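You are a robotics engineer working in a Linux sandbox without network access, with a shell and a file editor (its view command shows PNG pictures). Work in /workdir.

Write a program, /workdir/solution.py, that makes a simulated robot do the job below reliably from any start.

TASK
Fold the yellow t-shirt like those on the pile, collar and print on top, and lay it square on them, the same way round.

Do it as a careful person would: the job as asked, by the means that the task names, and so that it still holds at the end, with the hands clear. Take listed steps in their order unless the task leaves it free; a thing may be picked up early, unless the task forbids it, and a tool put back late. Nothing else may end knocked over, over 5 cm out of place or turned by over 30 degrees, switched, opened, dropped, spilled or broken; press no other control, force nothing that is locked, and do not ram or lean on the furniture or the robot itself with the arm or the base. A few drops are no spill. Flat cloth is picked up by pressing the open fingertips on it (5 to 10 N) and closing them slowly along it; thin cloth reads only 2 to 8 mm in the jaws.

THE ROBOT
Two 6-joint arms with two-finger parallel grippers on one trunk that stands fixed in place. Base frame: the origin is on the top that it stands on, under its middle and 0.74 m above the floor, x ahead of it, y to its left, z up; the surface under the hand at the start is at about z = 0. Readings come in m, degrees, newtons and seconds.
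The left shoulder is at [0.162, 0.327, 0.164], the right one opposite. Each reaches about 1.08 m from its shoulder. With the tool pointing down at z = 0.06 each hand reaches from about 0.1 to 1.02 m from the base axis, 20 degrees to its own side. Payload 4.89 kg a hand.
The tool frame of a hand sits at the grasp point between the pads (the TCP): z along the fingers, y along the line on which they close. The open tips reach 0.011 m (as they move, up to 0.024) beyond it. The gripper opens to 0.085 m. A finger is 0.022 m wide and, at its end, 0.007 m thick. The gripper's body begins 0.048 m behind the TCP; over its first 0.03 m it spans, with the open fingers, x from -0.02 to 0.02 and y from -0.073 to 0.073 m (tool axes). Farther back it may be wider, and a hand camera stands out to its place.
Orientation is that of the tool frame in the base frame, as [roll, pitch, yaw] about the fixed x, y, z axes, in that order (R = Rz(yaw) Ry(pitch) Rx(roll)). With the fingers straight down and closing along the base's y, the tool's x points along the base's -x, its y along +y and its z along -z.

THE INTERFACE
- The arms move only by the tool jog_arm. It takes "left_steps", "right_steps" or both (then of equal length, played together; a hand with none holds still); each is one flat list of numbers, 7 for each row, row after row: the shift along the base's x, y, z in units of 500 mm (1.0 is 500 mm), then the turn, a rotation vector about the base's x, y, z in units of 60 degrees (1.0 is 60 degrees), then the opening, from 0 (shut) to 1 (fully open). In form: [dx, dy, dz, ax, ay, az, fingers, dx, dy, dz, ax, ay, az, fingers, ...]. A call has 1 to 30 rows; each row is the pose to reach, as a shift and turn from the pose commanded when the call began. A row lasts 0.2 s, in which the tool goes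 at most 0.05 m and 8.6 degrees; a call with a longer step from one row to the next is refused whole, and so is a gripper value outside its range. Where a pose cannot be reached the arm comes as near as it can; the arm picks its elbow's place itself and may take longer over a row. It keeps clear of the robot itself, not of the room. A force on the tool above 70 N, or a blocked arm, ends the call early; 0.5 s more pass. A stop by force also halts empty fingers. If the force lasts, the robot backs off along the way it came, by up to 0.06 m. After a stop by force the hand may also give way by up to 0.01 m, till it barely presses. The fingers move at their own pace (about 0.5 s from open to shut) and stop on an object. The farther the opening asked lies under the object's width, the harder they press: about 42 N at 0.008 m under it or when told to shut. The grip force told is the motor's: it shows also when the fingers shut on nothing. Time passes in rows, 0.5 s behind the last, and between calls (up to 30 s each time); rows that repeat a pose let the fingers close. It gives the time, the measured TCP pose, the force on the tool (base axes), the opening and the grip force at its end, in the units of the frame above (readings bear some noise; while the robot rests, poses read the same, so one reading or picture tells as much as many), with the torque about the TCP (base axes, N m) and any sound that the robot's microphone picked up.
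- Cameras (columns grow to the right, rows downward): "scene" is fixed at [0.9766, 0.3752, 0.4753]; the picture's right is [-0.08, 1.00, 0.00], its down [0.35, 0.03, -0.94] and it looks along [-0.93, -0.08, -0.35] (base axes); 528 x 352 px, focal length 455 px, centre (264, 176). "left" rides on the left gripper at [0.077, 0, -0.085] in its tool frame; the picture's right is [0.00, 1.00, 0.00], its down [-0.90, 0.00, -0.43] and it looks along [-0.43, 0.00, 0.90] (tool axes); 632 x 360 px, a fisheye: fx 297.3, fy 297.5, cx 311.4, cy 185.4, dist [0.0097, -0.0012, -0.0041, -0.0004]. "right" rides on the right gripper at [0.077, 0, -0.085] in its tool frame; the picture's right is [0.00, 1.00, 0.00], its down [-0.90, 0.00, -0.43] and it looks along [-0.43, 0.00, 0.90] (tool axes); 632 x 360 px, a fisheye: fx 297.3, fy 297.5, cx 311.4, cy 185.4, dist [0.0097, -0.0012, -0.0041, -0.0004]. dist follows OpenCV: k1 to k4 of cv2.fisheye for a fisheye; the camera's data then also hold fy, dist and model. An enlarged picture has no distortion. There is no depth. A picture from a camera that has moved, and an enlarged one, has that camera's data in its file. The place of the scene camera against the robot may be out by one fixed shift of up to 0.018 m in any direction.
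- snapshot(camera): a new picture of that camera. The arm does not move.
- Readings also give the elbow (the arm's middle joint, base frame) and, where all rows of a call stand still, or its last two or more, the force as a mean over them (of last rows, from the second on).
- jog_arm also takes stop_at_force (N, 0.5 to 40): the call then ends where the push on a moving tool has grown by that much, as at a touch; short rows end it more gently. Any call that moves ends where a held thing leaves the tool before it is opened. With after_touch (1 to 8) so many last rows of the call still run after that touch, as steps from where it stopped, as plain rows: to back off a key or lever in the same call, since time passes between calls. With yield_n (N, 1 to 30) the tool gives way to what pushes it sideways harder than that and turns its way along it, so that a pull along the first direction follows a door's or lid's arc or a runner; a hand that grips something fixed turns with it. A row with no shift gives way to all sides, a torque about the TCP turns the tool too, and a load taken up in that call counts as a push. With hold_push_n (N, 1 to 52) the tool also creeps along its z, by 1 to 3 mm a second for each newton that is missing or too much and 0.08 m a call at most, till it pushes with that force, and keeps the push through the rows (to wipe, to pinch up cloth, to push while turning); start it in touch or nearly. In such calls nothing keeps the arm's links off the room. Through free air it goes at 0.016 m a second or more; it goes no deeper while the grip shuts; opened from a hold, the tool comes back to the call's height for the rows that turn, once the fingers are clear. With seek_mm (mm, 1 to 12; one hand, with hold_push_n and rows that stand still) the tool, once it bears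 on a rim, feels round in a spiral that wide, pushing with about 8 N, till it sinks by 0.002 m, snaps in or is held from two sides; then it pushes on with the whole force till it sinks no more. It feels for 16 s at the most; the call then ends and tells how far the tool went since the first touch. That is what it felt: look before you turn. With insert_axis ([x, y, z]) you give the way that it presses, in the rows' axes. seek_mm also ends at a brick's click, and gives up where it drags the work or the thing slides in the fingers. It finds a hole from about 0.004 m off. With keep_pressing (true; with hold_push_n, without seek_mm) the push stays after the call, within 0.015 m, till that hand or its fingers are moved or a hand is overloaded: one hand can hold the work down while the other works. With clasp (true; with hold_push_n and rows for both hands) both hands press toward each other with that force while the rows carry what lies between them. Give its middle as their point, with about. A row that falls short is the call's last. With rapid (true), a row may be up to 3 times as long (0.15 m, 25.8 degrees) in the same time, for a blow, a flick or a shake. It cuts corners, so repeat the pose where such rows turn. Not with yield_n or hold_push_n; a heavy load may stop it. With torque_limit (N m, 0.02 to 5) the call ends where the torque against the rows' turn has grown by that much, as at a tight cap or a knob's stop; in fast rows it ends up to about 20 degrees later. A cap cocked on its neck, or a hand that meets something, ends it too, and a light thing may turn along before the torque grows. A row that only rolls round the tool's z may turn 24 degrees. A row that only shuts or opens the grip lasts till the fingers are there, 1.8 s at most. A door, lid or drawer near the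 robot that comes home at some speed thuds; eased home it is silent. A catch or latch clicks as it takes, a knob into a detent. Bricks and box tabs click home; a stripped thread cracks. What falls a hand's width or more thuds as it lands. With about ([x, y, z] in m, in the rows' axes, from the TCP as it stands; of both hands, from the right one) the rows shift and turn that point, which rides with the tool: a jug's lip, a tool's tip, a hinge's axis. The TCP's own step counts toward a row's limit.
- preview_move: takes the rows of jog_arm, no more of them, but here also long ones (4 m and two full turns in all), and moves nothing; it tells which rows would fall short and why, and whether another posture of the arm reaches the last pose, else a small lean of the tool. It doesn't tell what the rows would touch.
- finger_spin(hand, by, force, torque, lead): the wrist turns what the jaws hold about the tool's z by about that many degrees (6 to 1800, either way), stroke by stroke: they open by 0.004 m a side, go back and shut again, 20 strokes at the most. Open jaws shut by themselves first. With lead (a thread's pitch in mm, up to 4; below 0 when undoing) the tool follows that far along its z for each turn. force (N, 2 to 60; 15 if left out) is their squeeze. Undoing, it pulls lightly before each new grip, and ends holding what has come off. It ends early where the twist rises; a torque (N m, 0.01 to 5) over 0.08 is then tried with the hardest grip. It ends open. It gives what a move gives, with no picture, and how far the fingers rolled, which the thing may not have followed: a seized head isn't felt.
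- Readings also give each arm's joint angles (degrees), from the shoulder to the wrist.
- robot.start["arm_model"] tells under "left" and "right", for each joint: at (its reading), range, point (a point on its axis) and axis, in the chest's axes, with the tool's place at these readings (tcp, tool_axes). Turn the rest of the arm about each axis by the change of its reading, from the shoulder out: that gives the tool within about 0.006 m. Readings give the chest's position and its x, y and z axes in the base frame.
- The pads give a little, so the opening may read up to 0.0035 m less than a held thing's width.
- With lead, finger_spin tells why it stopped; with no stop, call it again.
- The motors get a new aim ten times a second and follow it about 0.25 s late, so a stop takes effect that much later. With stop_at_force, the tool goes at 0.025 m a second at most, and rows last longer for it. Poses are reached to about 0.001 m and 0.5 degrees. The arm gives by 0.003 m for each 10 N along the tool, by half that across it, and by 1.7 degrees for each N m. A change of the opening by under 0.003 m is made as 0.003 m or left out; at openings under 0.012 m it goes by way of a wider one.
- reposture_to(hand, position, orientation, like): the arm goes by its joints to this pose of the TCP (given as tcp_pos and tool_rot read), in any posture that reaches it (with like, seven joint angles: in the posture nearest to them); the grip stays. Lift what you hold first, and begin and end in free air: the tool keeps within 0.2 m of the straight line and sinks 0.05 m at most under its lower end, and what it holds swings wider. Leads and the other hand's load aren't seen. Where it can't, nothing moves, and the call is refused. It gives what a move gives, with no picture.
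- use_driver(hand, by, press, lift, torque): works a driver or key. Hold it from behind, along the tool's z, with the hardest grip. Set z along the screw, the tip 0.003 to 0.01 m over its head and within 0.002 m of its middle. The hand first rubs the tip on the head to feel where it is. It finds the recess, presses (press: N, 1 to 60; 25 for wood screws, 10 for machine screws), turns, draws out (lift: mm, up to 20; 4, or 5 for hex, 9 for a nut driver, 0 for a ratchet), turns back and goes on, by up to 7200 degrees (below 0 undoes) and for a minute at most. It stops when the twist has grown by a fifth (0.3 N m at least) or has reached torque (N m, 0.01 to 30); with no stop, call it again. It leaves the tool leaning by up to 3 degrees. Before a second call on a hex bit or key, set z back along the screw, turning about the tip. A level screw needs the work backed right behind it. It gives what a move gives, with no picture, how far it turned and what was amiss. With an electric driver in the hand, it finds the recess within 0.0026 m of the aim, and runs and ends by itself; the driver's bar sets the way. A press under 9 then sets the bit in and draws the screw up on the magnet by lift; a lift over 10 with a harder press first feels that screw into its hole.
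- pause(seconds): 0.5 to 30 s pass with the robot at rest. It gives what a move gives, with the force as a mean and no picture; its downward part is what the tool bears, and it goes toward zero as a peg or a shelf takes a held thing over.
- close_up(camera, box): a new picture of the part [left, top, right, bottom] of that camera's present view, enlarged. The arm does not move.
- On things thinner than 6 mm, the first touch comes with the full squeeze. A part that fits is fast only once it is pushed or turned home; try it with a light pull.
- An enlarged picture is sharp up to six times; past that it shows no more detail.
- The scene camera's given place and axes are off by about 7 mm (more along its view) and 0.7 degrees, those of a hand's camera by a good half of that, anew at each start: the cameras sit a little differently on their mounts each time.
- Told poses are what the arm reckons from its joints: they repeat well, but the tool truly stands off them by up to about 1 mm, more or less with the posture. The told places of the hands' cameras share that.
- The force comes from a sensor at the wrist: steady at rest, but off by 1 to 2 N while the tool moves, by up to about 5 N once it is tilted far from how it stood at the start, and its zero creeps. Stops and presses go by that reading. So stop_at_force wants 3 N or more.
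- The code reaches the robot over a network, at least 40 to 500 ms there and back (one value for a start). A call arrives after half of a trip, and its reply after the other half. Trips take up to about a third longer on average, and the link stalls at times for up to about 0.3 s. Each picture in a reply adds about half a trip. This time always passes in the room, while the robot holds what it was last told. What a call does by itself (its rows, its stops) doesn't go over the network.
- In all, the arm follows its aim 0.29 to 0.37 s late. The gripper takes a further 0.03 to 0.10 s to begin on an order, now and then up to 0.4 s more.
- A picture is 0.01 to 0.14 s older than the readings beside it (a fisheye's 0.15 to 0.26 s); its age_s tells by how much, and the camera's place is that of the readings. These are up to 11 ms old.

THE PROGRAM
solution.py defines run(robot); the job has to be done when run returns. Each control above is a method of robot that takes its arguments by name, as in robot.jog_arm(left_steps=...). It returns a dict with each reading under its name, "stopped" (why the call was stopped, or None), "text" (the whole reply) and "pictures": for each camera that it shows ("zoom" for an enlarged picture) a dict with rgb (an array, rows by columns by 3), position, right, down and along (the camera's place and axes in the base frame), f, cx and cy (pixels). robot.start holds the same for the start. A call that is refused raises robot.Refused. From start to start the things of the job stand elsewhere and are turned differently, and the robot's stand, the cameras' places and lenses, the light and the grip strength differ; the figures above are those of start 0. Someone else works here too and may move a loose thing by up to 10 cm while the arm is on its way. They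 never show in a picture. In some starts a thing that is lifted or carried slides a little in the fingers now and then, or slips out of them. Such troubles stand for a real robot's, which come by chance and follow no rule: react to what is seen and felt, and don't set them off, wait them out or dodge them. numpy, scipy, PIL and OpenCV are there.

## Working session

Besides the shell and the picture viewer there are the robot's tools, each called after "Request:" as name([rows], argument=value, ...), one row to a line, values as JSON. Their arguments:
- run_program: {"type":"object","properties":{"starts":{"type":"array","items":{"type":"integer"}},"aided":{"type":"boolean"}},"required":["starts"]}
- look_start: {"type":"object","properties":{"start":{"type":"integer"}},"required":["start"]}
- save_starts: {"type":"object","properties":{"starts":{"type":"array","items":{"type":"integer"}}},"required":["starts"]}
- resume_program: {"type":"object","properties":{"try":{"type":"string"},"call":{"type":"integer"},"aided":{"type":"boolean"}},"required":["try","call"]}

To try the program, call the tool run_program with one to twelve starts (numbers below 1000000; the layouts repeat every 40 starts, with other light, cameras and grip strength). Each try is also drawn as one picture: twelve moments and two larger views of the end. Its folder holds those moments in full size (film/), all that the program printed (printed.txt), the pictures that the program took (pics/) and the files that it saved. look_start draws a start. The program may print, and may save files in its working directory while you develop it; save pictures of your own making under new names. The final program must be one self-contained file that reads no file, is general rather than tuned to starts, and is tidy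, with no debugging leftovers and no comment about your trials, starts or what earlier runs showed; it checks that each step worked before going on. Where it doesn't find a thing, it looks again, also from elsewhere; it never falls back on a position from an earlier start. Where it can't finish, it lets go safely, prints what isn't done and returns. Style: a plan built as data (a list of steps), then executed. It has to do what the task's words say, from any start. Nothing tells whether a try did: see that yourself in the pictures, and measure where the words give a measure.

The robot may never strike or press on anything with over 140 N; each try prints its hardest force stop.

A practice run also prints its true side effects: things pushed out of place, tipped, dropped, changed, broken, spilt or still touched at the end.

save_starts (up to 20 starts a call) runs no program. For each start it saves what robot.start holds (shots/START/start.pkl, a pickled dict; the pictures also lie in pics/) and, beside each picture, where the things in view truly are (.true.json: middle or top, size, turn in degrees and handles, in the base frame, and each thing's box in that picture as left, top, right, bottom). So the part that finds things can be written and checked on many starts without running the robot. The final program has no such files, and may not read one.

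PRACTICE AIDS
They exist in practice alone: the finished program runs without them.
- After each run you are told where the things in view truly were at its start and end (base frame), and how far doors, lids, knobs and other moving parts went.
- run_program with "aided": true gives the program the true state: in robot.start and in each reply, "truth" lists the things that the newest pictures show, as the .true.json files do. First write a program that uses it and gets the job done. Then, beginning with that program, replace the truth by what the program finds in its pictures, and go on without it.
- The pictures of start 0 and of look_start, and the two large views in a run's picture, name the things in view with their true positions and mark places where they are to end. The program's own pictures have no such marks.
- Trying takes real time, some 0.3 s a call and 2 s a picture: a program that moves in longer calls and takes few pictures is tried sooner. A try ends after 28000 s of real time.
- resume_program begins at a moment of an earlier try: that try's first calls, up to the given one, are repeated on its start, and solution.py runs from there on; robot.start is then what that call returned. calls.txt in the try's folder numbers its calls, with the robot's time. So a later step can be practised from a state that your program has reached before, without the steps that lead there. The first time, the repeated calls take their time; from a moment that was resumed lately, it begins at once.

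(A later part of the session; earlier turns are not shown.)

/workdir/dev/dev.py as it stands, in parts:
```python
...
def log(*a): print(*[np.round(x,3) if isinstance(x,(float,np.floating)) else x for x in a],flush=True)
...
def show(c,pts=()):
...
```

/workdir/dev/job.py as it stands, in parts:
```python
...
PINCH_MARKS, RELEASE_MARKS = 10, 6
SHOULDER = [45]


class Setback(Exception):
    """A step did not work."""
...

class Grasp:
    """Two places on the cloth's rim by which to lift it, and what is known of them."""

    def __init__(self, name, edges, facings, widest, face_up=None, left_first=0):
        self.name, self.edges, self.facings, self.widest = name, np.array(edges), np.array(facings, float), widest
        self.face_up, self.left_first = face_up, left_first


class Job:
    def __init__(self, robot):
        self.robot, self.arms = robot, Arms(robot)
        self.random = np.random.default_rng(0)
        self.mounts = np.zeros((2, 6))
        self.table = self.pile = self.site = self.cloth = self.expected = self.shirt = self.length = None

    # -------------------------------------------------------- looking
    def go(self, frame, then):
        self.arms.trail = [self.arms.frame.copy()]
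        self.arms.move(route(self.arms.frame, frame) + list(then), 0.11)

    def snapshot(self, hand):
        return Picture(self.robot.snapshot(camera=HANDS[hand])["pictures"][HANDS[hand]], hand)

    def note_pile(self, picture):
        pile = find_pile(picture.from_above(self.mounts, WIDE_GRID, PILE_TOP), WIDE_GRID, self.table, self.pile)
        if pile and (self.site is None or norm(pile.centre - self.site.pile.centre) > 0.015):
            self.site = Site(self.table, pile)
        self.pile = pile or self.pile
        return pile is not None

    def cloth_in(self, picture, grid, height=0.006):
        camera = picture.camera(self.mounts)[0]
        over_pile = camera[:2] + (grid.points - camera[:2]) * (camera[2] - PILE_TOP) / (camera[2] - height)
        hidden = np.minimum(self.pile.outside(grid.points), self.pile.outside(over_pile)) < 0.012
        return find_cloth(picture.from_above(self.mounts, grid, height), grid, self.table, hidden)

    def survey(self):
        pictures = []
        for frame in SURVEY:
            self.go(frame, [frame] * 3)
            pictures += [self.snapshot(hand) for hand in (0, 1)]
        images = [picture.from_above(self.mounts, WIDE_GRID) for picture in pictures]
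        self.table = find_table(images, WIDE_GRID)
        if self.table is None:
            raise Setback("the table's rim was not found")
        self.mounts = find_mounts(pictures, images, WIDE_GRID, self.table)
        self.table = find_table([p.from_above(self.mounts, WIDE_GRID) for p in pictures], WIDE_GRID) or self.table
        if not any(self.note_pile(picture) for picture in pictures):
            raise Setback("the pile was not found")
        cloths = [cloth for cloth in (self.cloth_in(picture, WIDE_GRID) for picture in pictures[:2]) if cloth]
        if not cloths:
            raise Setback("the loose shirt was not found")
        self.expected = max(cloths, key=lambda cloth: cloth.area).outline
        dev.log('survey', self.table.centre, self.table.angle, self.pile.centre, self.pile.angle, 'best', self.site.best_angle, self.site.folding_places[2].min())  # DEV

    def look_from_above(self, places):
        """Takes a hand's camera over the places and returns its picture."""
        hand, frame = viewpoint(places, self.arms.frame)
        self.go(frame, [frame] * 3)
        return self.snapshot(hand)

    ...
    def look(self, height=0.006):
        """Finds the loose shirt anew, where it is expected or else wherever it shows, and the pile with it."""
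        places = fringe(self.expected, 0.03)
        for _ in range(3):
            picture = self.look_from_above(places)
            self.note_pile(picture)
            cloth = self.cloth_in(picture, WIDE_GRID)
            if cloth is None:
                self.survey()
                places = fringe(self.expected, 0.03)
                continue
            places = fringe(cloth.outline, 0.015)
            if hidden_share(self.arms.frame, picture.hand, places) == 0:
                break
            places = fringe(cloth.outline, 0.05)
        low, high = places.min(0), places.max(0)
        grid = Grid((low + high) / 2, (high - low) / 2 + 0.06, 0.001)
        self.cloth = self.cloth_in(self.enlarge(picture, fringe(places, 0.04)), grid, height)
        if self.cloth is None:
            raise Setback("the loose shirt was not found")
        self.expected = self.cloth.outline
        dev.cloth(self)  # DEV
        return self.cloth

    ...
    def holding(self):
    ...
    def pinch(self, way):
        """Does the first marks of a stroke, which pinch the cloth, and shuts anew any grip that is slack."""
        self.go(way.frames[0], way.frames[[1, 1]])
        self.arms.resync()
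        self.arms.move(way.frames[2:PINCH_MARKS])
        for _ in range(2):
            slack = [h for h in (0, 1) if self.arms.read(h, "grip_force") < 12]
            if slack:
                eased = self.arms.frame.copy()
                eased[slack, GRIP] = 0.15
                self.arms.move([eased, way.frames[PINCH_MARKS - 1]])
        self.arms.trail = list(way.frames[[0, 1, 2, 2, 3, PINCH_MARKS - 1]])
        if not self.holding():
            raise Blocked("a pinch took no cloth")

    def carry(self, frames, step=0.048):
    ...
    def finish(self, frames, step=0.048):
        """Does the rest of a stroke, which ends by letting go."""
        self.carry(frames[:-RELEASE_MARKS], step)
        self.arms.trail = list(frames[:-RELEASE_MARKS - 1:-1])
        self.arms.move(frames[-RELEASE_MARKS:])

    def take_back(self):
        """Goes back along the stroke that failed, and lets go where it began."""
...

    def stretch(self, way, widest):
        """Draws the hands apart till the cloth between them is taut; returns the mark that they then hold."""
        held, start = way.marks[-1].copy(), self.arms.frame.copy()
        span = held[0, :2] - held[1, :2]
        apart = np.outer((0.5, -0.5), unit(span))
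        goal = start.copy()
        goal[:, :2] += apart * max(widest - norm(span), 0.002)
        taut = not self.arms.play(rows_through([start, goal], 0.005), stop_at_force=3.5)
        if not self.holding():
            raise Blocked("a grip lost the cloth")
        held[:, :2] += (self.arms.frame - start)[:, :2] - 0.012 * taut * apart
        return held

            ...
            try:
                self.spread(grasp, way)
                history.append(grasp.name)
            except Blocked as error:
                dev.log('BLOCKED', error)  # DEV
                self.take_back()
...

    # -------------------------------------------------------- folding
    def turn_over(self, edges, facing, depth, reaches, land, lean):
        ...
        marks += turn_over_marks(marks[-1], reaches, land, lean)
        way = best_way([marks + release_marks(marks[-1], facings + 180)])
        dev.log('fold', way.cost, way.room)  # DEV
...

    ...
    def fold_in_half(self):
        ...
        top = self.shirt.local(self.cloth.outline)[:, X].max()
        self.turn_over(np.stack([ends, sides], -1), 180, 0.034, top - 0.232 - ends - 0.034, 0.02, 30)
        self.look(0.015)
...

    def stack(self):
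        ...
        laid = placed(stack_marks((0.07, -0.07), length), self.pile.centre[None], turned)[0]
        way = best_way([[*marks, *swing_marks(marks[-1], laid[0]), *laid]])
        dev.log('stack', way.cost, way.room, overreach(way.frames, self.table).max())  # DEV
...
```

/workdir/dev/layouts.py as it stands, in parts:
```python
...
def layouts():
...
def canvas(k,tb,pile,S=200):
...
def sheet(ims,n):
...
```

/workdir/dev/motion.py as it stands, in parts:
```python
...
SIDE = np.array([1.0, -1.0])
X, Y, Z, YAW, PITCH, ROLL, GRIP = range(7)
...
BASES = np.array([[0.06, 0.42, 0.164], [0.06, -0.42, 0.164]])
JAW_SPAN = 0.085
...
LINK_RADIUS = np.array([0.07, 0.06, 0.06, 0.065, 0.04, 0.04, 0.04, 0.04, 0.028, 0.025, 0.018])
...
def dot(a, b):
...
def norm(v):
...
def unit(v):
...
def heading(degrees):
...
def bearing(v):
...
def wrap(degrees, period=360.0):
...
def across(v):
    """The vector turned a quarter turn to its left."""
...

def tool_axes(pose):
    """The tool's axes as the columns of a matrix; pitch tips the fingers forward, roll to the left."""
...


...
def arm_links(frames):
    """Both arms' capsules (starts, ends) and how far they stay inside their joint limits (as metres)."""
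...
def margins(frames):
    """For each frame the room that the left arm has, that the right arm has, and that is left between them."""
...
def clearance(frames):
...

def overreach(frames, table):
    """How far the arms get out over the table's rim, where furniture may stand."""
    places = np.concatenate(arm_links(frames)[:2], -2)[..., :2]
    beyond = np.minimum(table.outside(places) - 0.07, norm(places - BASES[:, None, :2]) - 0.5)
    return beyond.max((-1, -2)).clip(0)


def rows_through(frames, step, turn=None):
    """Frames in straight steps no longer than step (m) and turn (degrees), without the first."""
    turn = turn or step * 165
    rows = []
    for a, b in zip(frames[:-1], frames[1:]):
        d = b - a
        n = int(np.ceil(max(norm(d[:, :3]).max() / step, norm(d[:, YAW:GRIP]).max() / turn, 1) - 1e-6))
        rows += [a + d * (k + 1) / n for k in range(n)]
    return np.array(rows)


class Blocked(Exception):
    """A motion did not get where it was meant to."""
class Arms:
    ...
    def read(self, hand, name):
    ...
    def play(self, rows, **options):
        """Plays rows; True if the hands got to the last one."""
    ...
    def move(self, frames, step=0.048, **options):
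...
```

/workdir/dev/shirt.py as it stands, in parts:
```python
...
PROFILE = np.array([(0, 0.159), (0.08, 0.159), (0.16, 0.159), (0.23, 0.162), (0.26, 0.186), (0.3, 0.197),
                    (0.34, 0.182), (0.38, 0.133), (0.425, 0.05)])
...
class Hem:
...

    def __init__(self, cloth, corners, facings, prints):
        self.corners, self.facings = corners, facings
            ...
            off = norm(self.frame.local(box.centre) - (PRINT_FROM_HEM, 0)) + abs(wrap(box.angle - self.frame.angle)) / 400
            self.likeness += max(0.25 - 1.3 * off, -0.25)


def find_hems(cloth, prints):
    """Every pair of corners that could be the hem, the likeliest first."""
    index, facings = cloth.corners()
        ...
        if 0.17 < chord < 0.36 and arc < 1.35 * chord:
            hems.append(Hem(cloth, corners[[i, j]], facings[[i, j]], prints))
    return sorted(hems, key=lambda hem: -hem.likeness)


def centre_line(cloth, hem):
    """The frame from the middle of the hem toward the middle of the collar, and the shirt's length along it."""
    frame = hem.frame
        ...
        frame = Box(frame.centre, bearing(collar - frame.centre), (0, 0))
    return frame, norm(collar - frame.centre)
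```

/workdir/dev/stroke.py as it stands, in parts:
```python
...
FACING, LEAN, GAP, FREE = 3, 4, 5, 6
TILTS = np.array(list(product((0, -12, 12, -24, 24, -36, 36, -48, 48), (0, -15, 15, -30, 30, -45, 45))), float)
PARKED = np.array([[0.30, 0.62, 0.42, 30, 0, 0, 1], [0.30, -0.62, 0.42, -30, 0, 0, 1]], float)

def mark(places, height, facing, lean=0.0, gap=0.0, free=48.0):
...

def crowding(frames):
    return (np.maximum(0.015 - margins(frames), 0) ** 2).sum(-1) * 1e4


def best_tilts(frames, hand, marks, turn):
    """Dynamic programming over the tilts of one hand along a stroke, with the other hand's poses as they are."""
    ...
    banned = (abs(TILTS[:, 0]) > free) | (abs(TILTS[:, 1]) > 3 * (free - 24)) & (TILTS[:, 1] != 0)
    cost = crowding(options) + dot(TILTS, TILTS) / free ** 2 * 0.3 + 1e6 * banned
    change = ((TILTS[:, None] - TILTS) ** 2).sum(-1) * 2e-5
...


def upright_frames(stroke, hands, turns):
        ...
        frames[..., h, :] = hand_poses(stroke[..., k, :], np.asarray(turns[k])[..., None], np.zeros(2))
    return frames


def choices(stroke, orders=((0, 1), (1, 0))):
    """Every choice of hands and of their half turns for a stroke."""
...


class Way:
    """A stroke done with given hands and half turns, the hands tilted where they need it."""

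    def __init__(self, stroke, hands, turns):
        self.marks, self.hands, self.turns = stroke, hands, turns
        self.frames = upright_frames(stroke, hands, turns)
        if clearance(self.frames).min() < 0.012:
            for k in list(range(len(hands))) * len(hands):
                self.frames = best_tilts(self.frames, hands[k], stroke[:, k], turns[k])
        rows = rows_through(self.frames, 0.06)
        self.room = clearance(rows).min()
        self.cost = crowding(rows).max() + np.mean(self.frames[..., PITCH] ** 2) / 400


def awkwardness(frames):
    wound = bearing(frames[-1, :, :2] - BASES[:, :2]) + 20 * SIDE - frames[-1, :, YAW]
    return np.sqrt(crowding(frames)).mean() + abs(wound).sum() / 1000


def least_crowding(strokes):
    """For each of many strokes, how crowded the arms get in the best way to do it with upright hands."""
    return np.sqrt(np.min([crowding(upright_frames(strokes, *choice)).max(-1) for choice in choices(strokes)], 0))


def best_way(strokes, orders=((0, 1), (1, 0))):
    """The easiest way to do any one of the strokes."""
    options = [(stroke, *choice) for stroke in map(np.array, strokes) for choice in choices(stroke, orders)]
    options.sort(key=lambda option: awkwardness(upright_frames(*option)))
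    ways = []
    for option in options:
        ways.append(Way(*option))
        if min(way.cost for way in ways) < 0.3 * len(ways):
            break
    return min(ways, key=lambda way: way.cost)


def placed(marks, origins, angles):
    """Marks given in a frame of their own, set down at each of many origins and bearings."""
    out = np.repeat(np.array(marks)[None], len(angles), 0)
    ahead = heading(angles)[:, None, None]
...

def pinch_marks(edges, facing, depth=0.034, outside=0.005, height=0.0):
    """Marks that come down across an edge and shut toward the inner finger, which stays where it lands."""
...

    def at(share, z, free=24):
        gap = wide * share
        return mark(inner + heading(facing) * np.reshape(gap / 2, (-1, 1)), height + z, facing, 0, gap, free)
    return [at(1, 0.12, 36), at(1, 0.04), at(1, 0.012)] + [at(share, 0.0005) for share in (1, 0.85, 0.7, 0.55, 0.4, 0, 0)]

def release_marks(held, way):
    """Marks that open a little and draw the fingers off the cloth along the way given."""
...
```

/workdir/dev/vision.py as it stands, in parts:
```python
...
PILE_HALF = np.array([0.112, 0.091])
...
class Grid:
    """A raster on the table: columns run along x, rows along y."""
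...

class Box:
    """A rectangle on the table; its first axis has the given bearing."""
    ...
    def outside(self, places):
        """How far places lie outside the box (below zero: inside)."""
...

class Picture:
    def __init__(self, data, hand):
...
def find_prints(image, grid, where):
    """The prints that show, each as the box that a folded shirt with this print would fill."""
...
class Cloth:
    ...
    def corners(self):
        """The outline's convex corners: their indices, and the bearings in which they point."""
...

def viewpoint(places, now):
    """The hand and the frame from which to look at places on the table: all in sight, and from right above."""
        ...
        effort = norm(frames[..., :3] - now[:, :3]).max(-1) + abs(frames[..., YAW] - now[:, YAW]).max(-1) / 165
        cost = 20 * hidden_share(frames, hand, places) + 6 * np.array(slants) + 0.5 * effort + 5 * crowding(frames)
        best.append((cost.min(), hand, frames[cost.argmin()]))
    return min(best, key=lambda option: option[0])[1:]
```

```bash
cd /workdir/dev; mkdir -p old; cp *.py old/; python3 - <<'E'
import re
def sub(f,a,b,n=1):
    s=open(f).read(); assert a in s,(f,a); open(f,'w').write(s.replace(a,b) if n==0 else s.replace(a,b,n))
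# Box goes to the geometry part
s=open('vision.py').read(); i=s.index('class Box:'); j=s.index('class Picture:'); box=s[i:j]; open('vision.py','w').write(s[:i]+s[j:])
sub('motion.py','def tool_axes(pose):',box+'def tool_axes(pose):')
s=open('motion.py').read(); i=s.index('def overreach'); j=s.index('def rows_through')
open('motion.py','w').write(s[:i]+'''def overreach(frames, table):
    """How far the arms get out past the table's rim, where furniture may stand; higher up they may go farther."""
    a, b, _ = arm_links(frames)
    places = np.stack([a, (a + b) / 2, b])
    past_rim = table.outside(places[..., :2]) - np.interp(places[..., Z], (0.42, 0.6), (0.04, 0.2))
    past_shoulder = norm((places - BASES[:, None])[..., :2]) - 0.22
    return (np.minimum(past_rim, past_shoulder) + LINK_RADIUS).max((0, -1)).clip(0)


def crowding(frames, table):
    """A cost that grows as the arms near their limits, each other, the robot or what stands round the table."""
    return ((np.maximum(0.015 - margins(frames), 0) / 0.01) ** 2).sum(-1) + ((overreach(frames, table) / 0.03) ** 2).sum(-1)


'''+s[j:])
s=open('stroke.py').read(); i=s.index('def crowding'); j=s.index('def best_tilts'); open('stroke.py','w').write(s[:i]+s[j:])
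sub('stroke.py','def best_tilts(frames, hand, marks, turn):','def best_tilts(frames, hand, marks, turn, table):')
sub('stroke.py','cost = crowding(options) +','cost = crowding(options, table) +')
s=open('stroke.py').read(); i=s.index('class Way:'); j=s.index('def placed')
open('stroke.py','w').write(s[:i]+'''class Way:
    """A stroke done with given hands and half turns, the hands tilted where they need it."""

    def __init__(self, stroke, hands, turns, table):
        self.marks, self.hands, self.turns = stroke, hands, turns
        self.frames = upright_frames(stroke, hands, turns)
        if crowding(self.frames, table).max() > 0.1:
            for k in (0, 1, 0, 1):
                self.frames = best_tilts(self.frames, hands[k], stroke[:, k], turns[k], table)
        rows = rows_through(self.frames, 0.05)
        self.room = clearance(rows).min()  # DEV
        self.clear = clearance(rows).min() > 0.002
        self.cost = crowding(rows, table).max() + np.mean(self.frames[..., PITCH] ** 2) / 400


def awkwardness(frames, table):
    wound = bearing(frames[-1, :, :2] - BASES[:, :2]) + 20 * SIDE - frames[-1, :, YAW]
    return np.sqrt(crowding(frames, table)).mean() + abs(wound).sum() / 1000


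def least_crowding(strokes, table, orders=EITHER_ORDER):
    """For each of many strokes, how crowded the arms get in the best way to do it with upright hands."""
    costs = [crowding(upright_frames(strokes, *choice), table).max(-1) for choice in choices(strokes, orders)]
    return np.sqrt(np.min(costs, 0))


def best_way(marks, table):
    """The easiest clear way to do a stroke; None if there is none."""
    stroke, ways = np.array(marks), []
    options = sorted(choices(stroke), key=lambda choice: awkwardness(upright_frames(stroke, *choice), table))
    for tried, choice in enumerate(options, 1):
        way = Way(stroke, *choice, table)
        ways += [way] * way.clear
        if any(way.cost < 0.3 * tried for way in ways):
            break
    return min(ways, key=lambda way: way.cost, default=None)


'''+s[j:])
sub('stroke.py','ways += [way] * way.clear','ways += [way] if way.clear else []')
sub('stroke.py','def choices(stroke, orders=((0, 1), (1, 0))):','def choices(stroke, orders=EITHER_ORDER):')
sub('stroke.py','PARKED =','EITHER_ORDER = ((0, 1), (1, 0))\nPARKED =')
sub('stroke.py','''    def at(share, z, free=24):
        gap = wide * share
''','''    def at(gap, z, free=24):
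''')
sub('stroke.py','''    return [at(1, 0.12, 36), at(1, 0.04), at(1, 0.012)] + [at(share, 0.0005) for share in (1, 0.85, 0.7, 0.55, 0.4, 0, 0)]''','''    gaps = (wide, (2 * wide + 0.013) / 3, (wide + 0.026) / 3, 0.013, 0.007, 0, 0)
    return [at(wide, 0.12, 36), at(wide, 0.04), at(wide, 0.012)] + [at(gap, 0.0005) for gap in gaps]''')
sub('vision.py','def viewpoint(places, now):','def viewpoint(places, now, table):')
sub('vision.py','+ 0.5 * effort + 5 * crowding(frames)','+ 0.5 * effort\n        cost += 0.3 * crowding(frames, table) + 10 * (clearance(frames) < 0.008)')
sub('shirt.py','def __init__(self, cloth, corners, facings, prints):','def __init__(self, cloth, corners, facings, prints, left_at):')
sub('shirt.py','''            self.likeness += max(0.25 - 1.3 * off, -0.25)
''','''            self.likeness += max(0.25 - 1.3 * off, -0.25)
        if left_at is not None:
            off = norm(corners[:, None] - left_at).min(0).mean()
            self.likeness += np.interp(off, (0.04, 0.1), (0.5, 0))
''')
sub('shirt.py','''def find_hems(cloth, prints):
    """Every pair of corners that could be the hem, the likeliest first."""''','''def find_hems(cloth, prints, left_at):
    """Every pair of corners that could be the hem, the likeliest first; left_at: where the hands last let it go."""''')
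sub('shirt.py','facings[[i, j]], prints))','facings[[i, j]], prints, left_at))')
E
cat > site_.py <<'E'
from shirt import *
import dev  # DEV

# ---------------------------------------------------------------- room on the table
SITE_GRID = Grid((0.3, 0), np.array([0.9, 1.2]), 0.01)
FOLD_LINE = 0.085
PILE_HEIGHT = 0.042
HANG_HEIGHT = 0.53
DRAG = 0.09
# The facing of the grips on a cloth that is laid out along x: it keeps its face up, or is turned over.
KEEP, FLIP = 180, 0
# Where the hands must get to when they fold a shirt whose hem is at the origin and whose collar lies along x.
FOLD_REACHES = [[mark([(0.03, side * a), (0.32, side * b)], 0, side * 90) for a, b in ((0.14, 0.19), (0.04, 0))]
                for side in (1, -1)] + [[mark([(along, -0.07), (along, 0.07)], 0, 180) for along in (0.02, 0.38)]]


def lift_marks(held, hands, middle):
    """Marks that raise two grips till they are side by side over the middle, the left hand on the left."""
    span, start = held[0, :2] - held[1, :2], held[:, :2].mean(0)
    turn = wrap(90 * SIDE[hands[0]] - bearing(span))
    square = bearing(span) + 90 * np.sign(dot(heading(held[:, FACING]).sum(0), across(span)) + 1e-9)
    marks = [mark(held[:, :2], 0.08, held[:, FACING])]
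    for share in (0.15, 0.4, 0.7, 1):
        spans = np.outer((0.5, -0.5), norm(span) * heading(bearing(span) + turn * share))
        facings = held[:, FACING] + (wrap(square - held[:, FACING]) + turn) * share
        marks.append(mark(start + (middle - start) * share + spans, HANG_HEIGHT * share ** 0.5, facings))
    return marks


def swing_marks(start, end):
    """Marks that carry two grips from one mark to another, turning them about their middle."""
    turn, marks = end[..., 0, FACING] - start[..., 0, FACING], []
    spans = start[..., :2] - start[..., :2].mean(-2, keepdims=True)
    for share in (0.25, 0.5, 0.75):
        m, ahead = start + (end - start) * share, heading(turn * share)[..., None, :]
        m[..., :2] = m[..., :2].mean(-2, keepdims=True) + spans[..., :1] * ahead + spans[..., 1:] * across(ahead)
        marks.append(m)
    return np.stack(marks, -3)


def lay_marks(sides, length, run, facing):
    """Marks that lay a hanging cloth out along x while the grips travel the run, ending beside the origin."""
    lean, laid = -25 if facing == KEEP else 35, min(run, length)

    def at(along, height, lean=0.0, free=48):
        return mark([(along, side) for side in sides], height, facing, lean, 0, free)
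    marks = [at(run, max(length + 0.1, 0.48)), at(0.86 * run, length - 0.01), at(0.5 * laid, 0.48 * laid, lean / 3),
             at(0.25 * laid, 0.2 * laid, 2 * lean / 3), at(0.05, 0.02, lean, 36), at(0.015, 0.008, lean, 36)]
    return marks + release_marks(marks[-1], np.array([180.0, 180.0]))


def stack_marks(sides, length):
    """Marks that lay a packet hanging from its folded edge on a pile whose middle is the origin, collar along x."""
    end = 0.028 - PILE_HALF[0]
    marks = [mark([(end + length + 0.015, side) for side in sides], PILE_HEIGHT + length + 0.05, 0)]
    for t in np.radians(np.arange(0, 91, 15)):
        marks.append(mark([(end + (length + 0.015) * (1 - np.sin(t)), side) for side in sides],
                          PILE_HEIGHT + 0.008 + (length + 0.005) * np.cos(t) * (1 - 0.1 * np.sin(t)),
                          0, 40 * np.degrees(t) / 90, free=48 if t < 1.2 else 36))
    return marks + release_marks(marks[-1], np.array([180.0, 180.0]))


class Aim:
    """How a hanging cloth is to be laid out.

    profile: pairs of (distance from the grips, half width) of the patch that it will cover; run: how far the hands
    travel; facings: the cost of each allowed facing; next_at: the distance from the grips at which it will be taken
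    up next; detour: the cost of not being able to take it there with the hands that the folding calls for."""

    def __init__(self, name, length, run, profile, facings, next_at=None, detour=0.0):
        self.name, self.length, self.run, self.profile = name, length, run, np.array(profile)
        self.facings, self.next_at, self.detour = facings, next_at, detour


def aim_to_fold(face_up):
    return Aim("fold", 0.41, 0.41 + DRAG, PROFILE, {FLIP if face_up else KEEP: 0})


def aim_to_open():
    return Aim("open", 0.41, 0.41 + DRAG, PROFILE, {KEEP: 0, FLIP: 0.8}, 0.39, 1.0)


def aim_to_turn(face_up):
    profile = [(0, 0.16), (0.08, 0.16), (0.16, 0.18), (0.24, 0.19), (0.3, 0.16)]
    return Aim("turn", 0.41, 0.24, profile, {KEEP: 0.8 * face_up, FLIP: 0.8 * (not face_up)}, 0.0, 99)


def aim_to_untwist(span, face_up):
    length = 0.31 if span > 0.4 else 0.37
    profile = np.stack([np.linspace(0, length, 6), np.linspace(span / 2 + 0.03, 0.17, 6)], -1)
    return Aim("untwist", length, length + DRAG, profile, {KEEP: 0.8 * face_up, FLIP: 0.8 * (not face_up)}, length, 2.5)


def aim_to_unravel(span):
    length = 0.33 if span > 0.4 else 0.43
    widths = np.linspace(span / 2 + 0.03, 0.17, 6) + [0, 0.02, 0.04, 0.04, 0.04, 0]
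    return Aim("unravel", length, length + DRAG, np.stack([np.linspace(0, length, 6), widths], -1), {KEEP: 0, FLIP: 0.3})


class Site:
    """The room on the table: what it costs to have cloth lie over the rim, or near the pile or the robot."""

    def __init__(self, table, pile):
        self.table, self.pile, p = table, pile, SITE_GRID.points
        self.rim = np.minimum(table.outside(p) + 0.035, 0.2).clip(0) ** 2 * 700
        gaps = [pile.outside(p) - 0.02, norm(p) - 0.07] + [norm(p - base[:2]) - 0.11 for base in BASES]
        self.things = sum((0.04 - gap).clip(0) ** 2 for gap in gaps) * 700
        room = np.min(gaps + [-table.outside(p), 0.3 - abs(p[..., X] - 0.33), 0.4 - abs(p[..., Y])], 0)
        self.middle = p.reshape(-1, 2)[room.argmax()]
        self.known = {}
        aim = aim_to_fold(False)
        origins, angles, costs = self.placings(aim)
        strokes = placed(lay_marks((0.144, -0.144), aim.length, aim.run, KEEP)[0:6:2], origins, angles)
        costs = costs + [least_crowding(strokes, table, [hands]) / 2 for hands in EITHER_ORDER]
        self.least_cost, self.hands = costs.min(), EITHER_ORDER[costs.min(-1).argmin()]
        self.best = Box(origins[costs.min(0).argmin()], angles[costs.min(0).argmin()], (0, 0))  # DEV

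    def costs(self, layer, origins, angle, profile):
        patch = np.array([(along, share * half) for along, half in profile for share in np.linspace(-1, 1, 7)])
        places = origins[:, None] + patch @ [heading(angle), heading(angle + 90)]
        column, row = np.moveaxis(np.rint((places - SITE_GRID.origin) / SITE_GRID.step).astype(int), -1, 0)
        values = layer[row.clip(0, layer.shape[0] - 1), column.clip(0, layer.shape[1] - 1)]
        return values.max(-1) + 3 * values.mean(-1)

    def placings(self, aim):
        """Roomy origins for each bearing of an aim's patch: the origins, the bearings and their costs."""
        key = aim.name, round(aim.profile[0, 1], 2)
        if key not in self.known:
            spots = np.stack(np.meshgrid(np.arange(-0.1, 0.7, 0.015), np.arange(-0.55, 0.55, 0.015)), -1).reshape(-1, 2)
            spots, found = spots[self.table.outside(spots) < 0], []
            for angle in np.arange(-180, 180, 7.5):
                cost = self.costs(self.rim + self.things, spots, angle, aim.profile)
                cost += self.costs(self.rim, spots, angle, aim.profile[:1])
                cost += 0.5 * self.costs(self.things, spots, angle, [(aim.run - 0.08, 0.17), (aim.run - 0.02, 0.13)])
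                cost += 6 * norm(spots + aim.profile[-1, 0] / 2 * heading(angle) - (0.35, 0)) ** 2
                for _ in range(10):
                    k = cost.argmin()
                    found.append((*spots[k], angle, cost[k]))
                    cost[norm(spots - spots[k]) < 0.025] = np.inf
            found = np.array(found)
            if aim.name == "fold":
                found[:, 3] += self.folding_costs(found[:, :2], found[:, 2])
            self.known[key] = found[:, :2], found[:, 2], found[:, 3]
        return self.known[key]

    def folding_costs(self, origins, angles):
        """How crowded the arms get in folding a shirt that lies at each place and in bringing it to the pile."""
        sides = (-0.07, 0.07)
        lifted = placed([mark([(along, side) for side in sides], height, 180) for along, height in ((0.23, 0), (0.4, 0.25))],
                        origins, angles)
        turned = angles + 180 + wrap(self.pile.angle - angles - 180)
        stacked = placed(stack_marks(sides[::-1], 0.19)[0:5:4], self.pile.centre + 0 * origins, turned)
        strokes = [placed(reach, origins, angles) for reach in FOLD_REACHES]
        strokes.append(np.concatenate([lifted, swing_marks(lifted[:, 1], stacked[:, 0]), stacked], 1))
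        return sum(least_crowding(stroke, self.table) for stroke in strokes) / 2 + abs(turned - angles - 180) / 200

    def lay_options(self, held, hands, turns, aim):
        """Strokes that lay out what hangs from the held mark, with their places and their rough costs."""
        options = []
        for facing, extra in aim.facings.items():
            straight = held[0, FACING] - facing
            origins, angles, costs = self.placings(aim)
            angles = straight + wrap(angles - straight)
            costs = costs + extra + abs(angles - straight) / 300 + (abs(angles - straight) > 125) * 1e3
            picks = np.argsort(costs)[:200]
            origins, angles, costs = origins[picks], angles[picks], costs[picks]
            sides = dot(held[:, :2] - held[:, :2].mean(0), across(heading(straight)))
            strokes = placed(lay_marks(sides, aim.length, aim.run, facing), origins, angles)
            strokes = np.concatenate([swing_marks(held, strokes[:, 0]), strokes], 1)
            frames = upright_frames(strokes[:, [1, 3, 5, 8, 14]], hands, turns)
            costs += np.sqrt(crowding(frames, self.table).max(-1)) / 2
            if aim.next_at is not None:
                taken = placed([mark([(aim.next_at, 0.145 * np.sign(side)) for side in sides], 0, 0)], origins, angles)
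                wanted, other = (least_crowding(taken, self.table, [order]) for order in (self.hands, self.hands[::-1]))
                costs += np.minimum(wanted, other + aim.detour)
            options += zip(strokes, [Box(*place, (0, 0)) for place in zip(origins, angles)], costs)
        return options

    def lay(self, held, hands, turns, aim):
        """The best clear way to lay out what hangs from the held mark, its place and its cost; None if none is clear."""
        strokes, places, rough = zip(*self.lay_options(held, hands, turns, aim))
        ends, rank, found = np.array(strokes)[:, [3, -1], :, :2], np.array(rough), []
        for tried in range(1, 13):
            k = rank.argmin()
            way = Way(strokes[k], hands, turns, self.table)
            if way.clear:
                found.append((way, places[k], rough[k] + way.cost / 2))
            if any(way.cost < 0.7 * tried for way, _, _ in found):
                break
            rank += 3 * np.exp(-norm(ends - ends[k]).max((1, 2)) / 0.04)
        return min(found, key=lambda lay: lay[2], default=None)
E
python3 - <<'E'
s=open('/workdir/dev/job.py').read()
def sub(a,b):
    global s; assert a in s,a; s=s.replace(a,b,1)
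sub("SHOULDER = [45]\n","")
i=s.index('class Grasp:'); j=s.index('class Job:')
s=s[:i]+'''class Grasp:
    """Two places on the cloth's rim by which to lift it, the ways that the rim faces there, and how far apart the
    hands may draw them. Where the shirt's sides are known, the first place is on its left as seen from behind."""

    def __init__(self, edges, facings, widest, face_up=False):
        order = [1, 0] if face_up else [0, 1]
        self.edges, self.facings, self.widest = np.array(edges)[order], np.array(facings, float)[order], widest


def hem_grasp(hem, face_up):
    if hem.width < 0.29:
        return Grasp(hem.corners, hem.facings, 0.31, face_up)
    edges = hem.corners + np.outer((1, -1), 0.018 * unit(hem.corners[1] - hem.corners[0]))
    return Grasp(edges, [hem.frame.angle + 180] * 2, 0.288, face_up)


def shoulder_grasp(cloth, frame, face_up):
    facings, local = frame.angle + np.array([30, -30]), frame.local(cloth.outline)
    upper = cloth.outline[(local[:, X] > 0.25) & (abs(local[:, Y]) > 0.125)]
    return Grasp(upper[(heading(facings) @ upper.T).argmax(-1)], facings, 0.52, face_up)


def wide_grasps(cloth, random):
    """Pairs of places on the outline, corners and far-apart ones first."""
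    outline, facings = cloth.outline, cloth.facings()
    index, pointing = cloth.corners()
    facings[index] = pointing
    picks = np.union1d(index, np.arange(0, len(outline), 20))
    bonus = 0.04 * np.isin(picks, index) + random.uniform(0, 0.01, len(picks))
    apart = norm(outline[picks, None] - outline[picks])
    merit = np.triu(np.minimum(apart, 0.4) + bonus[:, None] + bonus) * (apart > 0.1) * (apart < 0.5)
    for _ in range(20):
        pair = picks[list(np.unravel_index(merit.argmax(), merit.shape))]
        yield Grasp(outline[pair], facings[pair], 0.52)
        merit -= 0.02 * np.add.outer(*[norm(outline[picks] - outline[k]) < 0.05 for k in pair], dtype=float)


def hanging(mark, turns, span):
    """A held mark with its grips the span apart and given one facing, and the hands' half turns to go with it."""
    held, middle = mark.copy(), mark[:, :2].mean(0)
    held[:, :2] = middle + unit(mark[:, :2] - middle) * span / 2
    held[:, FACING] = mark[0, FACING]
    return held, np.array(turns) + mark[:, FACING] - mark[0, FACING]


'''+s[j:]
sub("self.cloth = self.expected = self.shirt = self.length = None","self.cloth = self.expected = self.shirt = None")
sub("viewpoint(places, self.arms.frame)","viewpoint(places, self.arms.frame, self.table)")
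sub("'best', self.site.best_angle, self.site.folding_places[2].min())","'best', self.site.best.angle, self.site.least_cost)")
i=s.index('        for _ in range(2):\n            slack'); j=s.index('        self.arms.trail = list(way.frames[[0, 1')
s=s[:i]+'''        for _ in range(3):
            slack = [h for h in (0, 1) if self.arms.read(h, "grip_force") < 12]
            if slack:
                shut, eased = self.arms.frame.copy(), self.arms.frame.copy()
                eased[slack, GRIP] = 0.005 / JAW_SPAN
                self.arms.move([eased, shut, shut])
'''+s[j:]
sub('''        self.arms.trail = list(frames[:-RELEASE_MARKS - 1:-1])
''','''        retreat = frames[-RELEASE_MARKS - 4:-RELEASE_MARKS].copy()
        retreat[..., GRIP] = frames[-1, :, GRIP]
        self.arms.trail = list(retreat)
''')
i=s.index('    def stretch('); j=s.index('    # -------------------------------------------------------- folding')
s=s[:i]+'''    def stretch(self, widest):
        """Draws the hands apart till the cloth between them is taut; returns by how much they are then to part."""
        start, goal = self.arms.frame.copy(), self.arms.frame.copy()
        goal[:, Y] += SIDE / 2 * max(widest, 0.002)
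        taut = not self.arms.play(rows_through([start, goal], 0.005), stop_at_force=3.5)
        if not self.holding():
            raise Blocked("a grip lost the cloth")
        return SIDE @ (self.arms.frame - start)[:, Y] - 0.012 * taut

    # -------------------------------------------------------- spreading the shirt out
    def way_to_lift(self, grasp, aim_for, worst):
        """How to pinch the places of a grasp and hold them up, so that a lay costing less than worst can follow."""
        if self.table.outside(grasp.edges).max() > 0.005 or self.pile.outside(grasp.edges).min() < 0.022:
            return None
        span = min(norm(grasp.edges[0] - grasp.edges[1]) + 0.05, grasp.widest)
        marks, aim, options, found = pinch_marks(grasp.edges, grasp.facings, 0.028), aim_for(span), [], []
        for hands in EITHER_ORDER:
            stroke = np.array(marks + lift_marks(marks[-1], hands, self.site.middle))
            for _, turns in choices(stroke, [hands]):
                frames = upright_frames(stroke, hands, turns)
                if clearance(frames).min() > -0.08:
                    held, held_turns = hanging(stroke[-1], turns, span)
                    cost = min(option[2] for option in self.site.lay_options(held, hands, held_turns, aim))
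                    rough = cost + np.sqrt(crowding(frames, self.table).max()) / 2
                    options += [(rough, stroke, hands, turns)] if cost < worst else []
        for rough, stroke, hands, turns in sorted(options, key=lambda option: option[0]):
            if any(cost < rough + 1 for cost, _ in found):
                break
            way = Way(stroke, hands, turns, self.table)
            held, held_turns = hanging(stroke[-1], turns, span)
            lay = way.clear and self.site.lay(held, hands, held_turns, aim)
            if lay:
                found.append((lay[2] + way.cost / 2, way))
        return min(found, key=lambda option: option[0])[1] if found else None

    def spread(self, grasp, way, aim_for):
        """Lifts the cloth by a grasp, pulls it taut and lays it out; returns the aim and the last mark held."""
        self.pinch(way)
        self.carry(way.frames[PINCH_MARKS:])
        span = norm(way.marks[-1, 0, :2] - way.marks[-1, 1, :2])
        span += self.stretch(grasp.widest - span)
        (held, turns), aim = hanging(way.marks[-1], way.turns, span), aim_for(span)
        found = self.site.lay(held, way.hands, turns, aim)
        if found is None:
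            raise Blocked("there is no room to lay the shirt out")
        lay, place, cost = found
        dev.log('lay', aim.name, way.hands, 'span', span, place.centre, wrap(place.angle), 'flip', lay.marks[-1, 0, LEAN] > 0, 'cost', cost, 'pick', way.cost, 'way', lay.cost)  # DEV
        self.carry([*lay.frames[:4], lay.frames[3]])
        self.expected = place.place(np.concatenate([aim.profile, aim.profile * (1, -1)]))
        self.finish(lay.frames[4:])
        return aim, lay.marks[-RELEASE_MARKS - 1]

    def moves(self, hems, face_up, untwisted, shirt, leeway):
        """What may be done next to the cloth, the best first: a grasp, the aim for a span, the worst cost allowed."""
        if shirt and not untwisted:
            yield shoulder_grasp(self.cloth, shirt, face_up), lambda span: aim_to_untwist(span, face_up), np.inf
        for hem in hems[:2]:
            grasp = hem_grasp(hem, face_up)
            if hem.likeness > 0.6 and untwisted:
                yield grasp, lambda span: aim_to_fold(face_up), self.site.least_cost + leeway
                yield grasp, lambda span: aim_to_turn(face_up), np.inf
            elif hem.likeness > 0.6:
                yield grasp, lambda span: aim_to_open(), np.inf
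        for grasp in wide_grasps(self.cloth, self.random):
            yield grasp, aim_to_unravel, np.inf

    def flatten(self):
        """Lifts and lays the shirt till it lies flat on its face, untwisted, where it can be folded."""
        last, left_at, face_up, untwisted, leeway = None, None, False, False, 2.5
        for attempt in range(14):
            cloth = self.look()
            prints = find_prints(cloth.image, cloth.grid, cloth.mask)
            hems, shirt = find_hems(cloth, prints, left_at), None
            face_up = bool(prints) or face_up and last in ("untwist", "turn")
            dev.log('hems', [(round(h.fit, 2), round(h.likeness, 2), round(h.width, 3)) for h in hems[:2]], face_up)  # DEV
            if last in ("open", "fold") and hems and hems[0].fit > 0.78:
                shirt = centre_line(cloth, hems[0])
            if last == "fold":
                untwisted = shirt and hems[0].fit > 0.9 - 0.008 * max(attempt - 7, 0) and hems[0].width > 0.29
                if untwisted and not face_up:
                    self.shirt = shirt
                    return
            untwisted = untwisted or last == "open" and shirt and attempt > 6
            for grasp, aim_for, worst in self.moves(hems, face_up, untwisted, shirt, leeway):
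                way = self.way_to_lift(grasp, aim_for, worst)
                if way:
                    break
            else:
                raise Setback("the hands cannot get at the shirt")
            dev.show(cloth, grasp.edges)  # DEV
            try:
                aim, held = self.spread(grasp, way, aim_for)
            except Blocked as error:
                dev.log('BLOCKED', error)  # DEV
                self.take_back()
                last, left_at, untwisted = None, None, False
                continue
            last, left_at = aim.name, held[:, :2] if aim.name in ("open", "turn", "fold") else None
            face_up ^= bool(held[0, LEAN] > 0)
            untwisted = last == "untwist" or untwisted and last != "unravel"
            leeway += 2 * (last == "turn")
        raise Setback("the shirt does not lie flat")

'''+s[j:]
sub("way = best_way([marks + release_marks(marks[-1], facings + 180)])","way = best_way(marks + release_marks(marks[-1], facings + 180), self.table)\n        if way is None:\n            raise Setback('the hands cannot make the fold')")
sub("way = best_way([[*marks, *swing_marks(marks[-1], laid[0]), *laid]])","way = best_way([*marks, *swing_marks(marks[-1], laid[0]), *laid], self.table)\n        if way is None:\n            raise Setback('the hands cannot bring the packet to the pile')")
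sub("top - 0.232","top - 0.229")
open('/workdir/dev/job.py','w').write(s)
s=open('/workdir/dev/shirt.py').read()
sub(''', and the shirt's length along it."""''','."""'); sub("return frame, norm(collar - frame.centre)","return frame")
open('/workdir/dev/shirt.py','w').write(s)
E
cat > t10.py <<'E'
from layouts import *
import sys,time
ims=[]
for k,(tb,pile) in layouts().items():
    if sys.argv[1:] and str(k) not in sys.argv[1:]: continue
    t=time.time(); S=Site(tb,pile); im,px=canvas(k,tb,pile,170); b=S.best
    cv2.polylines(im,[px(b.place(np.concatenate([PROFILE,PROFILE[::-1]*(1,-1)])))],True,(0,0,255),1); cv2.circle(im,tuple(px(S.middle).tolist()),3,(0,150,0),-1)
    fc=S.folding_costs(b.centre[None],np.array([b.angle]))[0]
    cv2.putText(im,f'{S.least_cost:.1f} f{fc:.1f} {b.angle:.0f} {S.hands}',(30,14),0,0.45,(0,0,0),1); ims.append(im)
print(time.time()-t); sheet(ims,7)
E
time python3 t10.py
```

```text
3.0652434825897217
real	1m54.056s
user	1m44.169s
sys	0m8.067s
```

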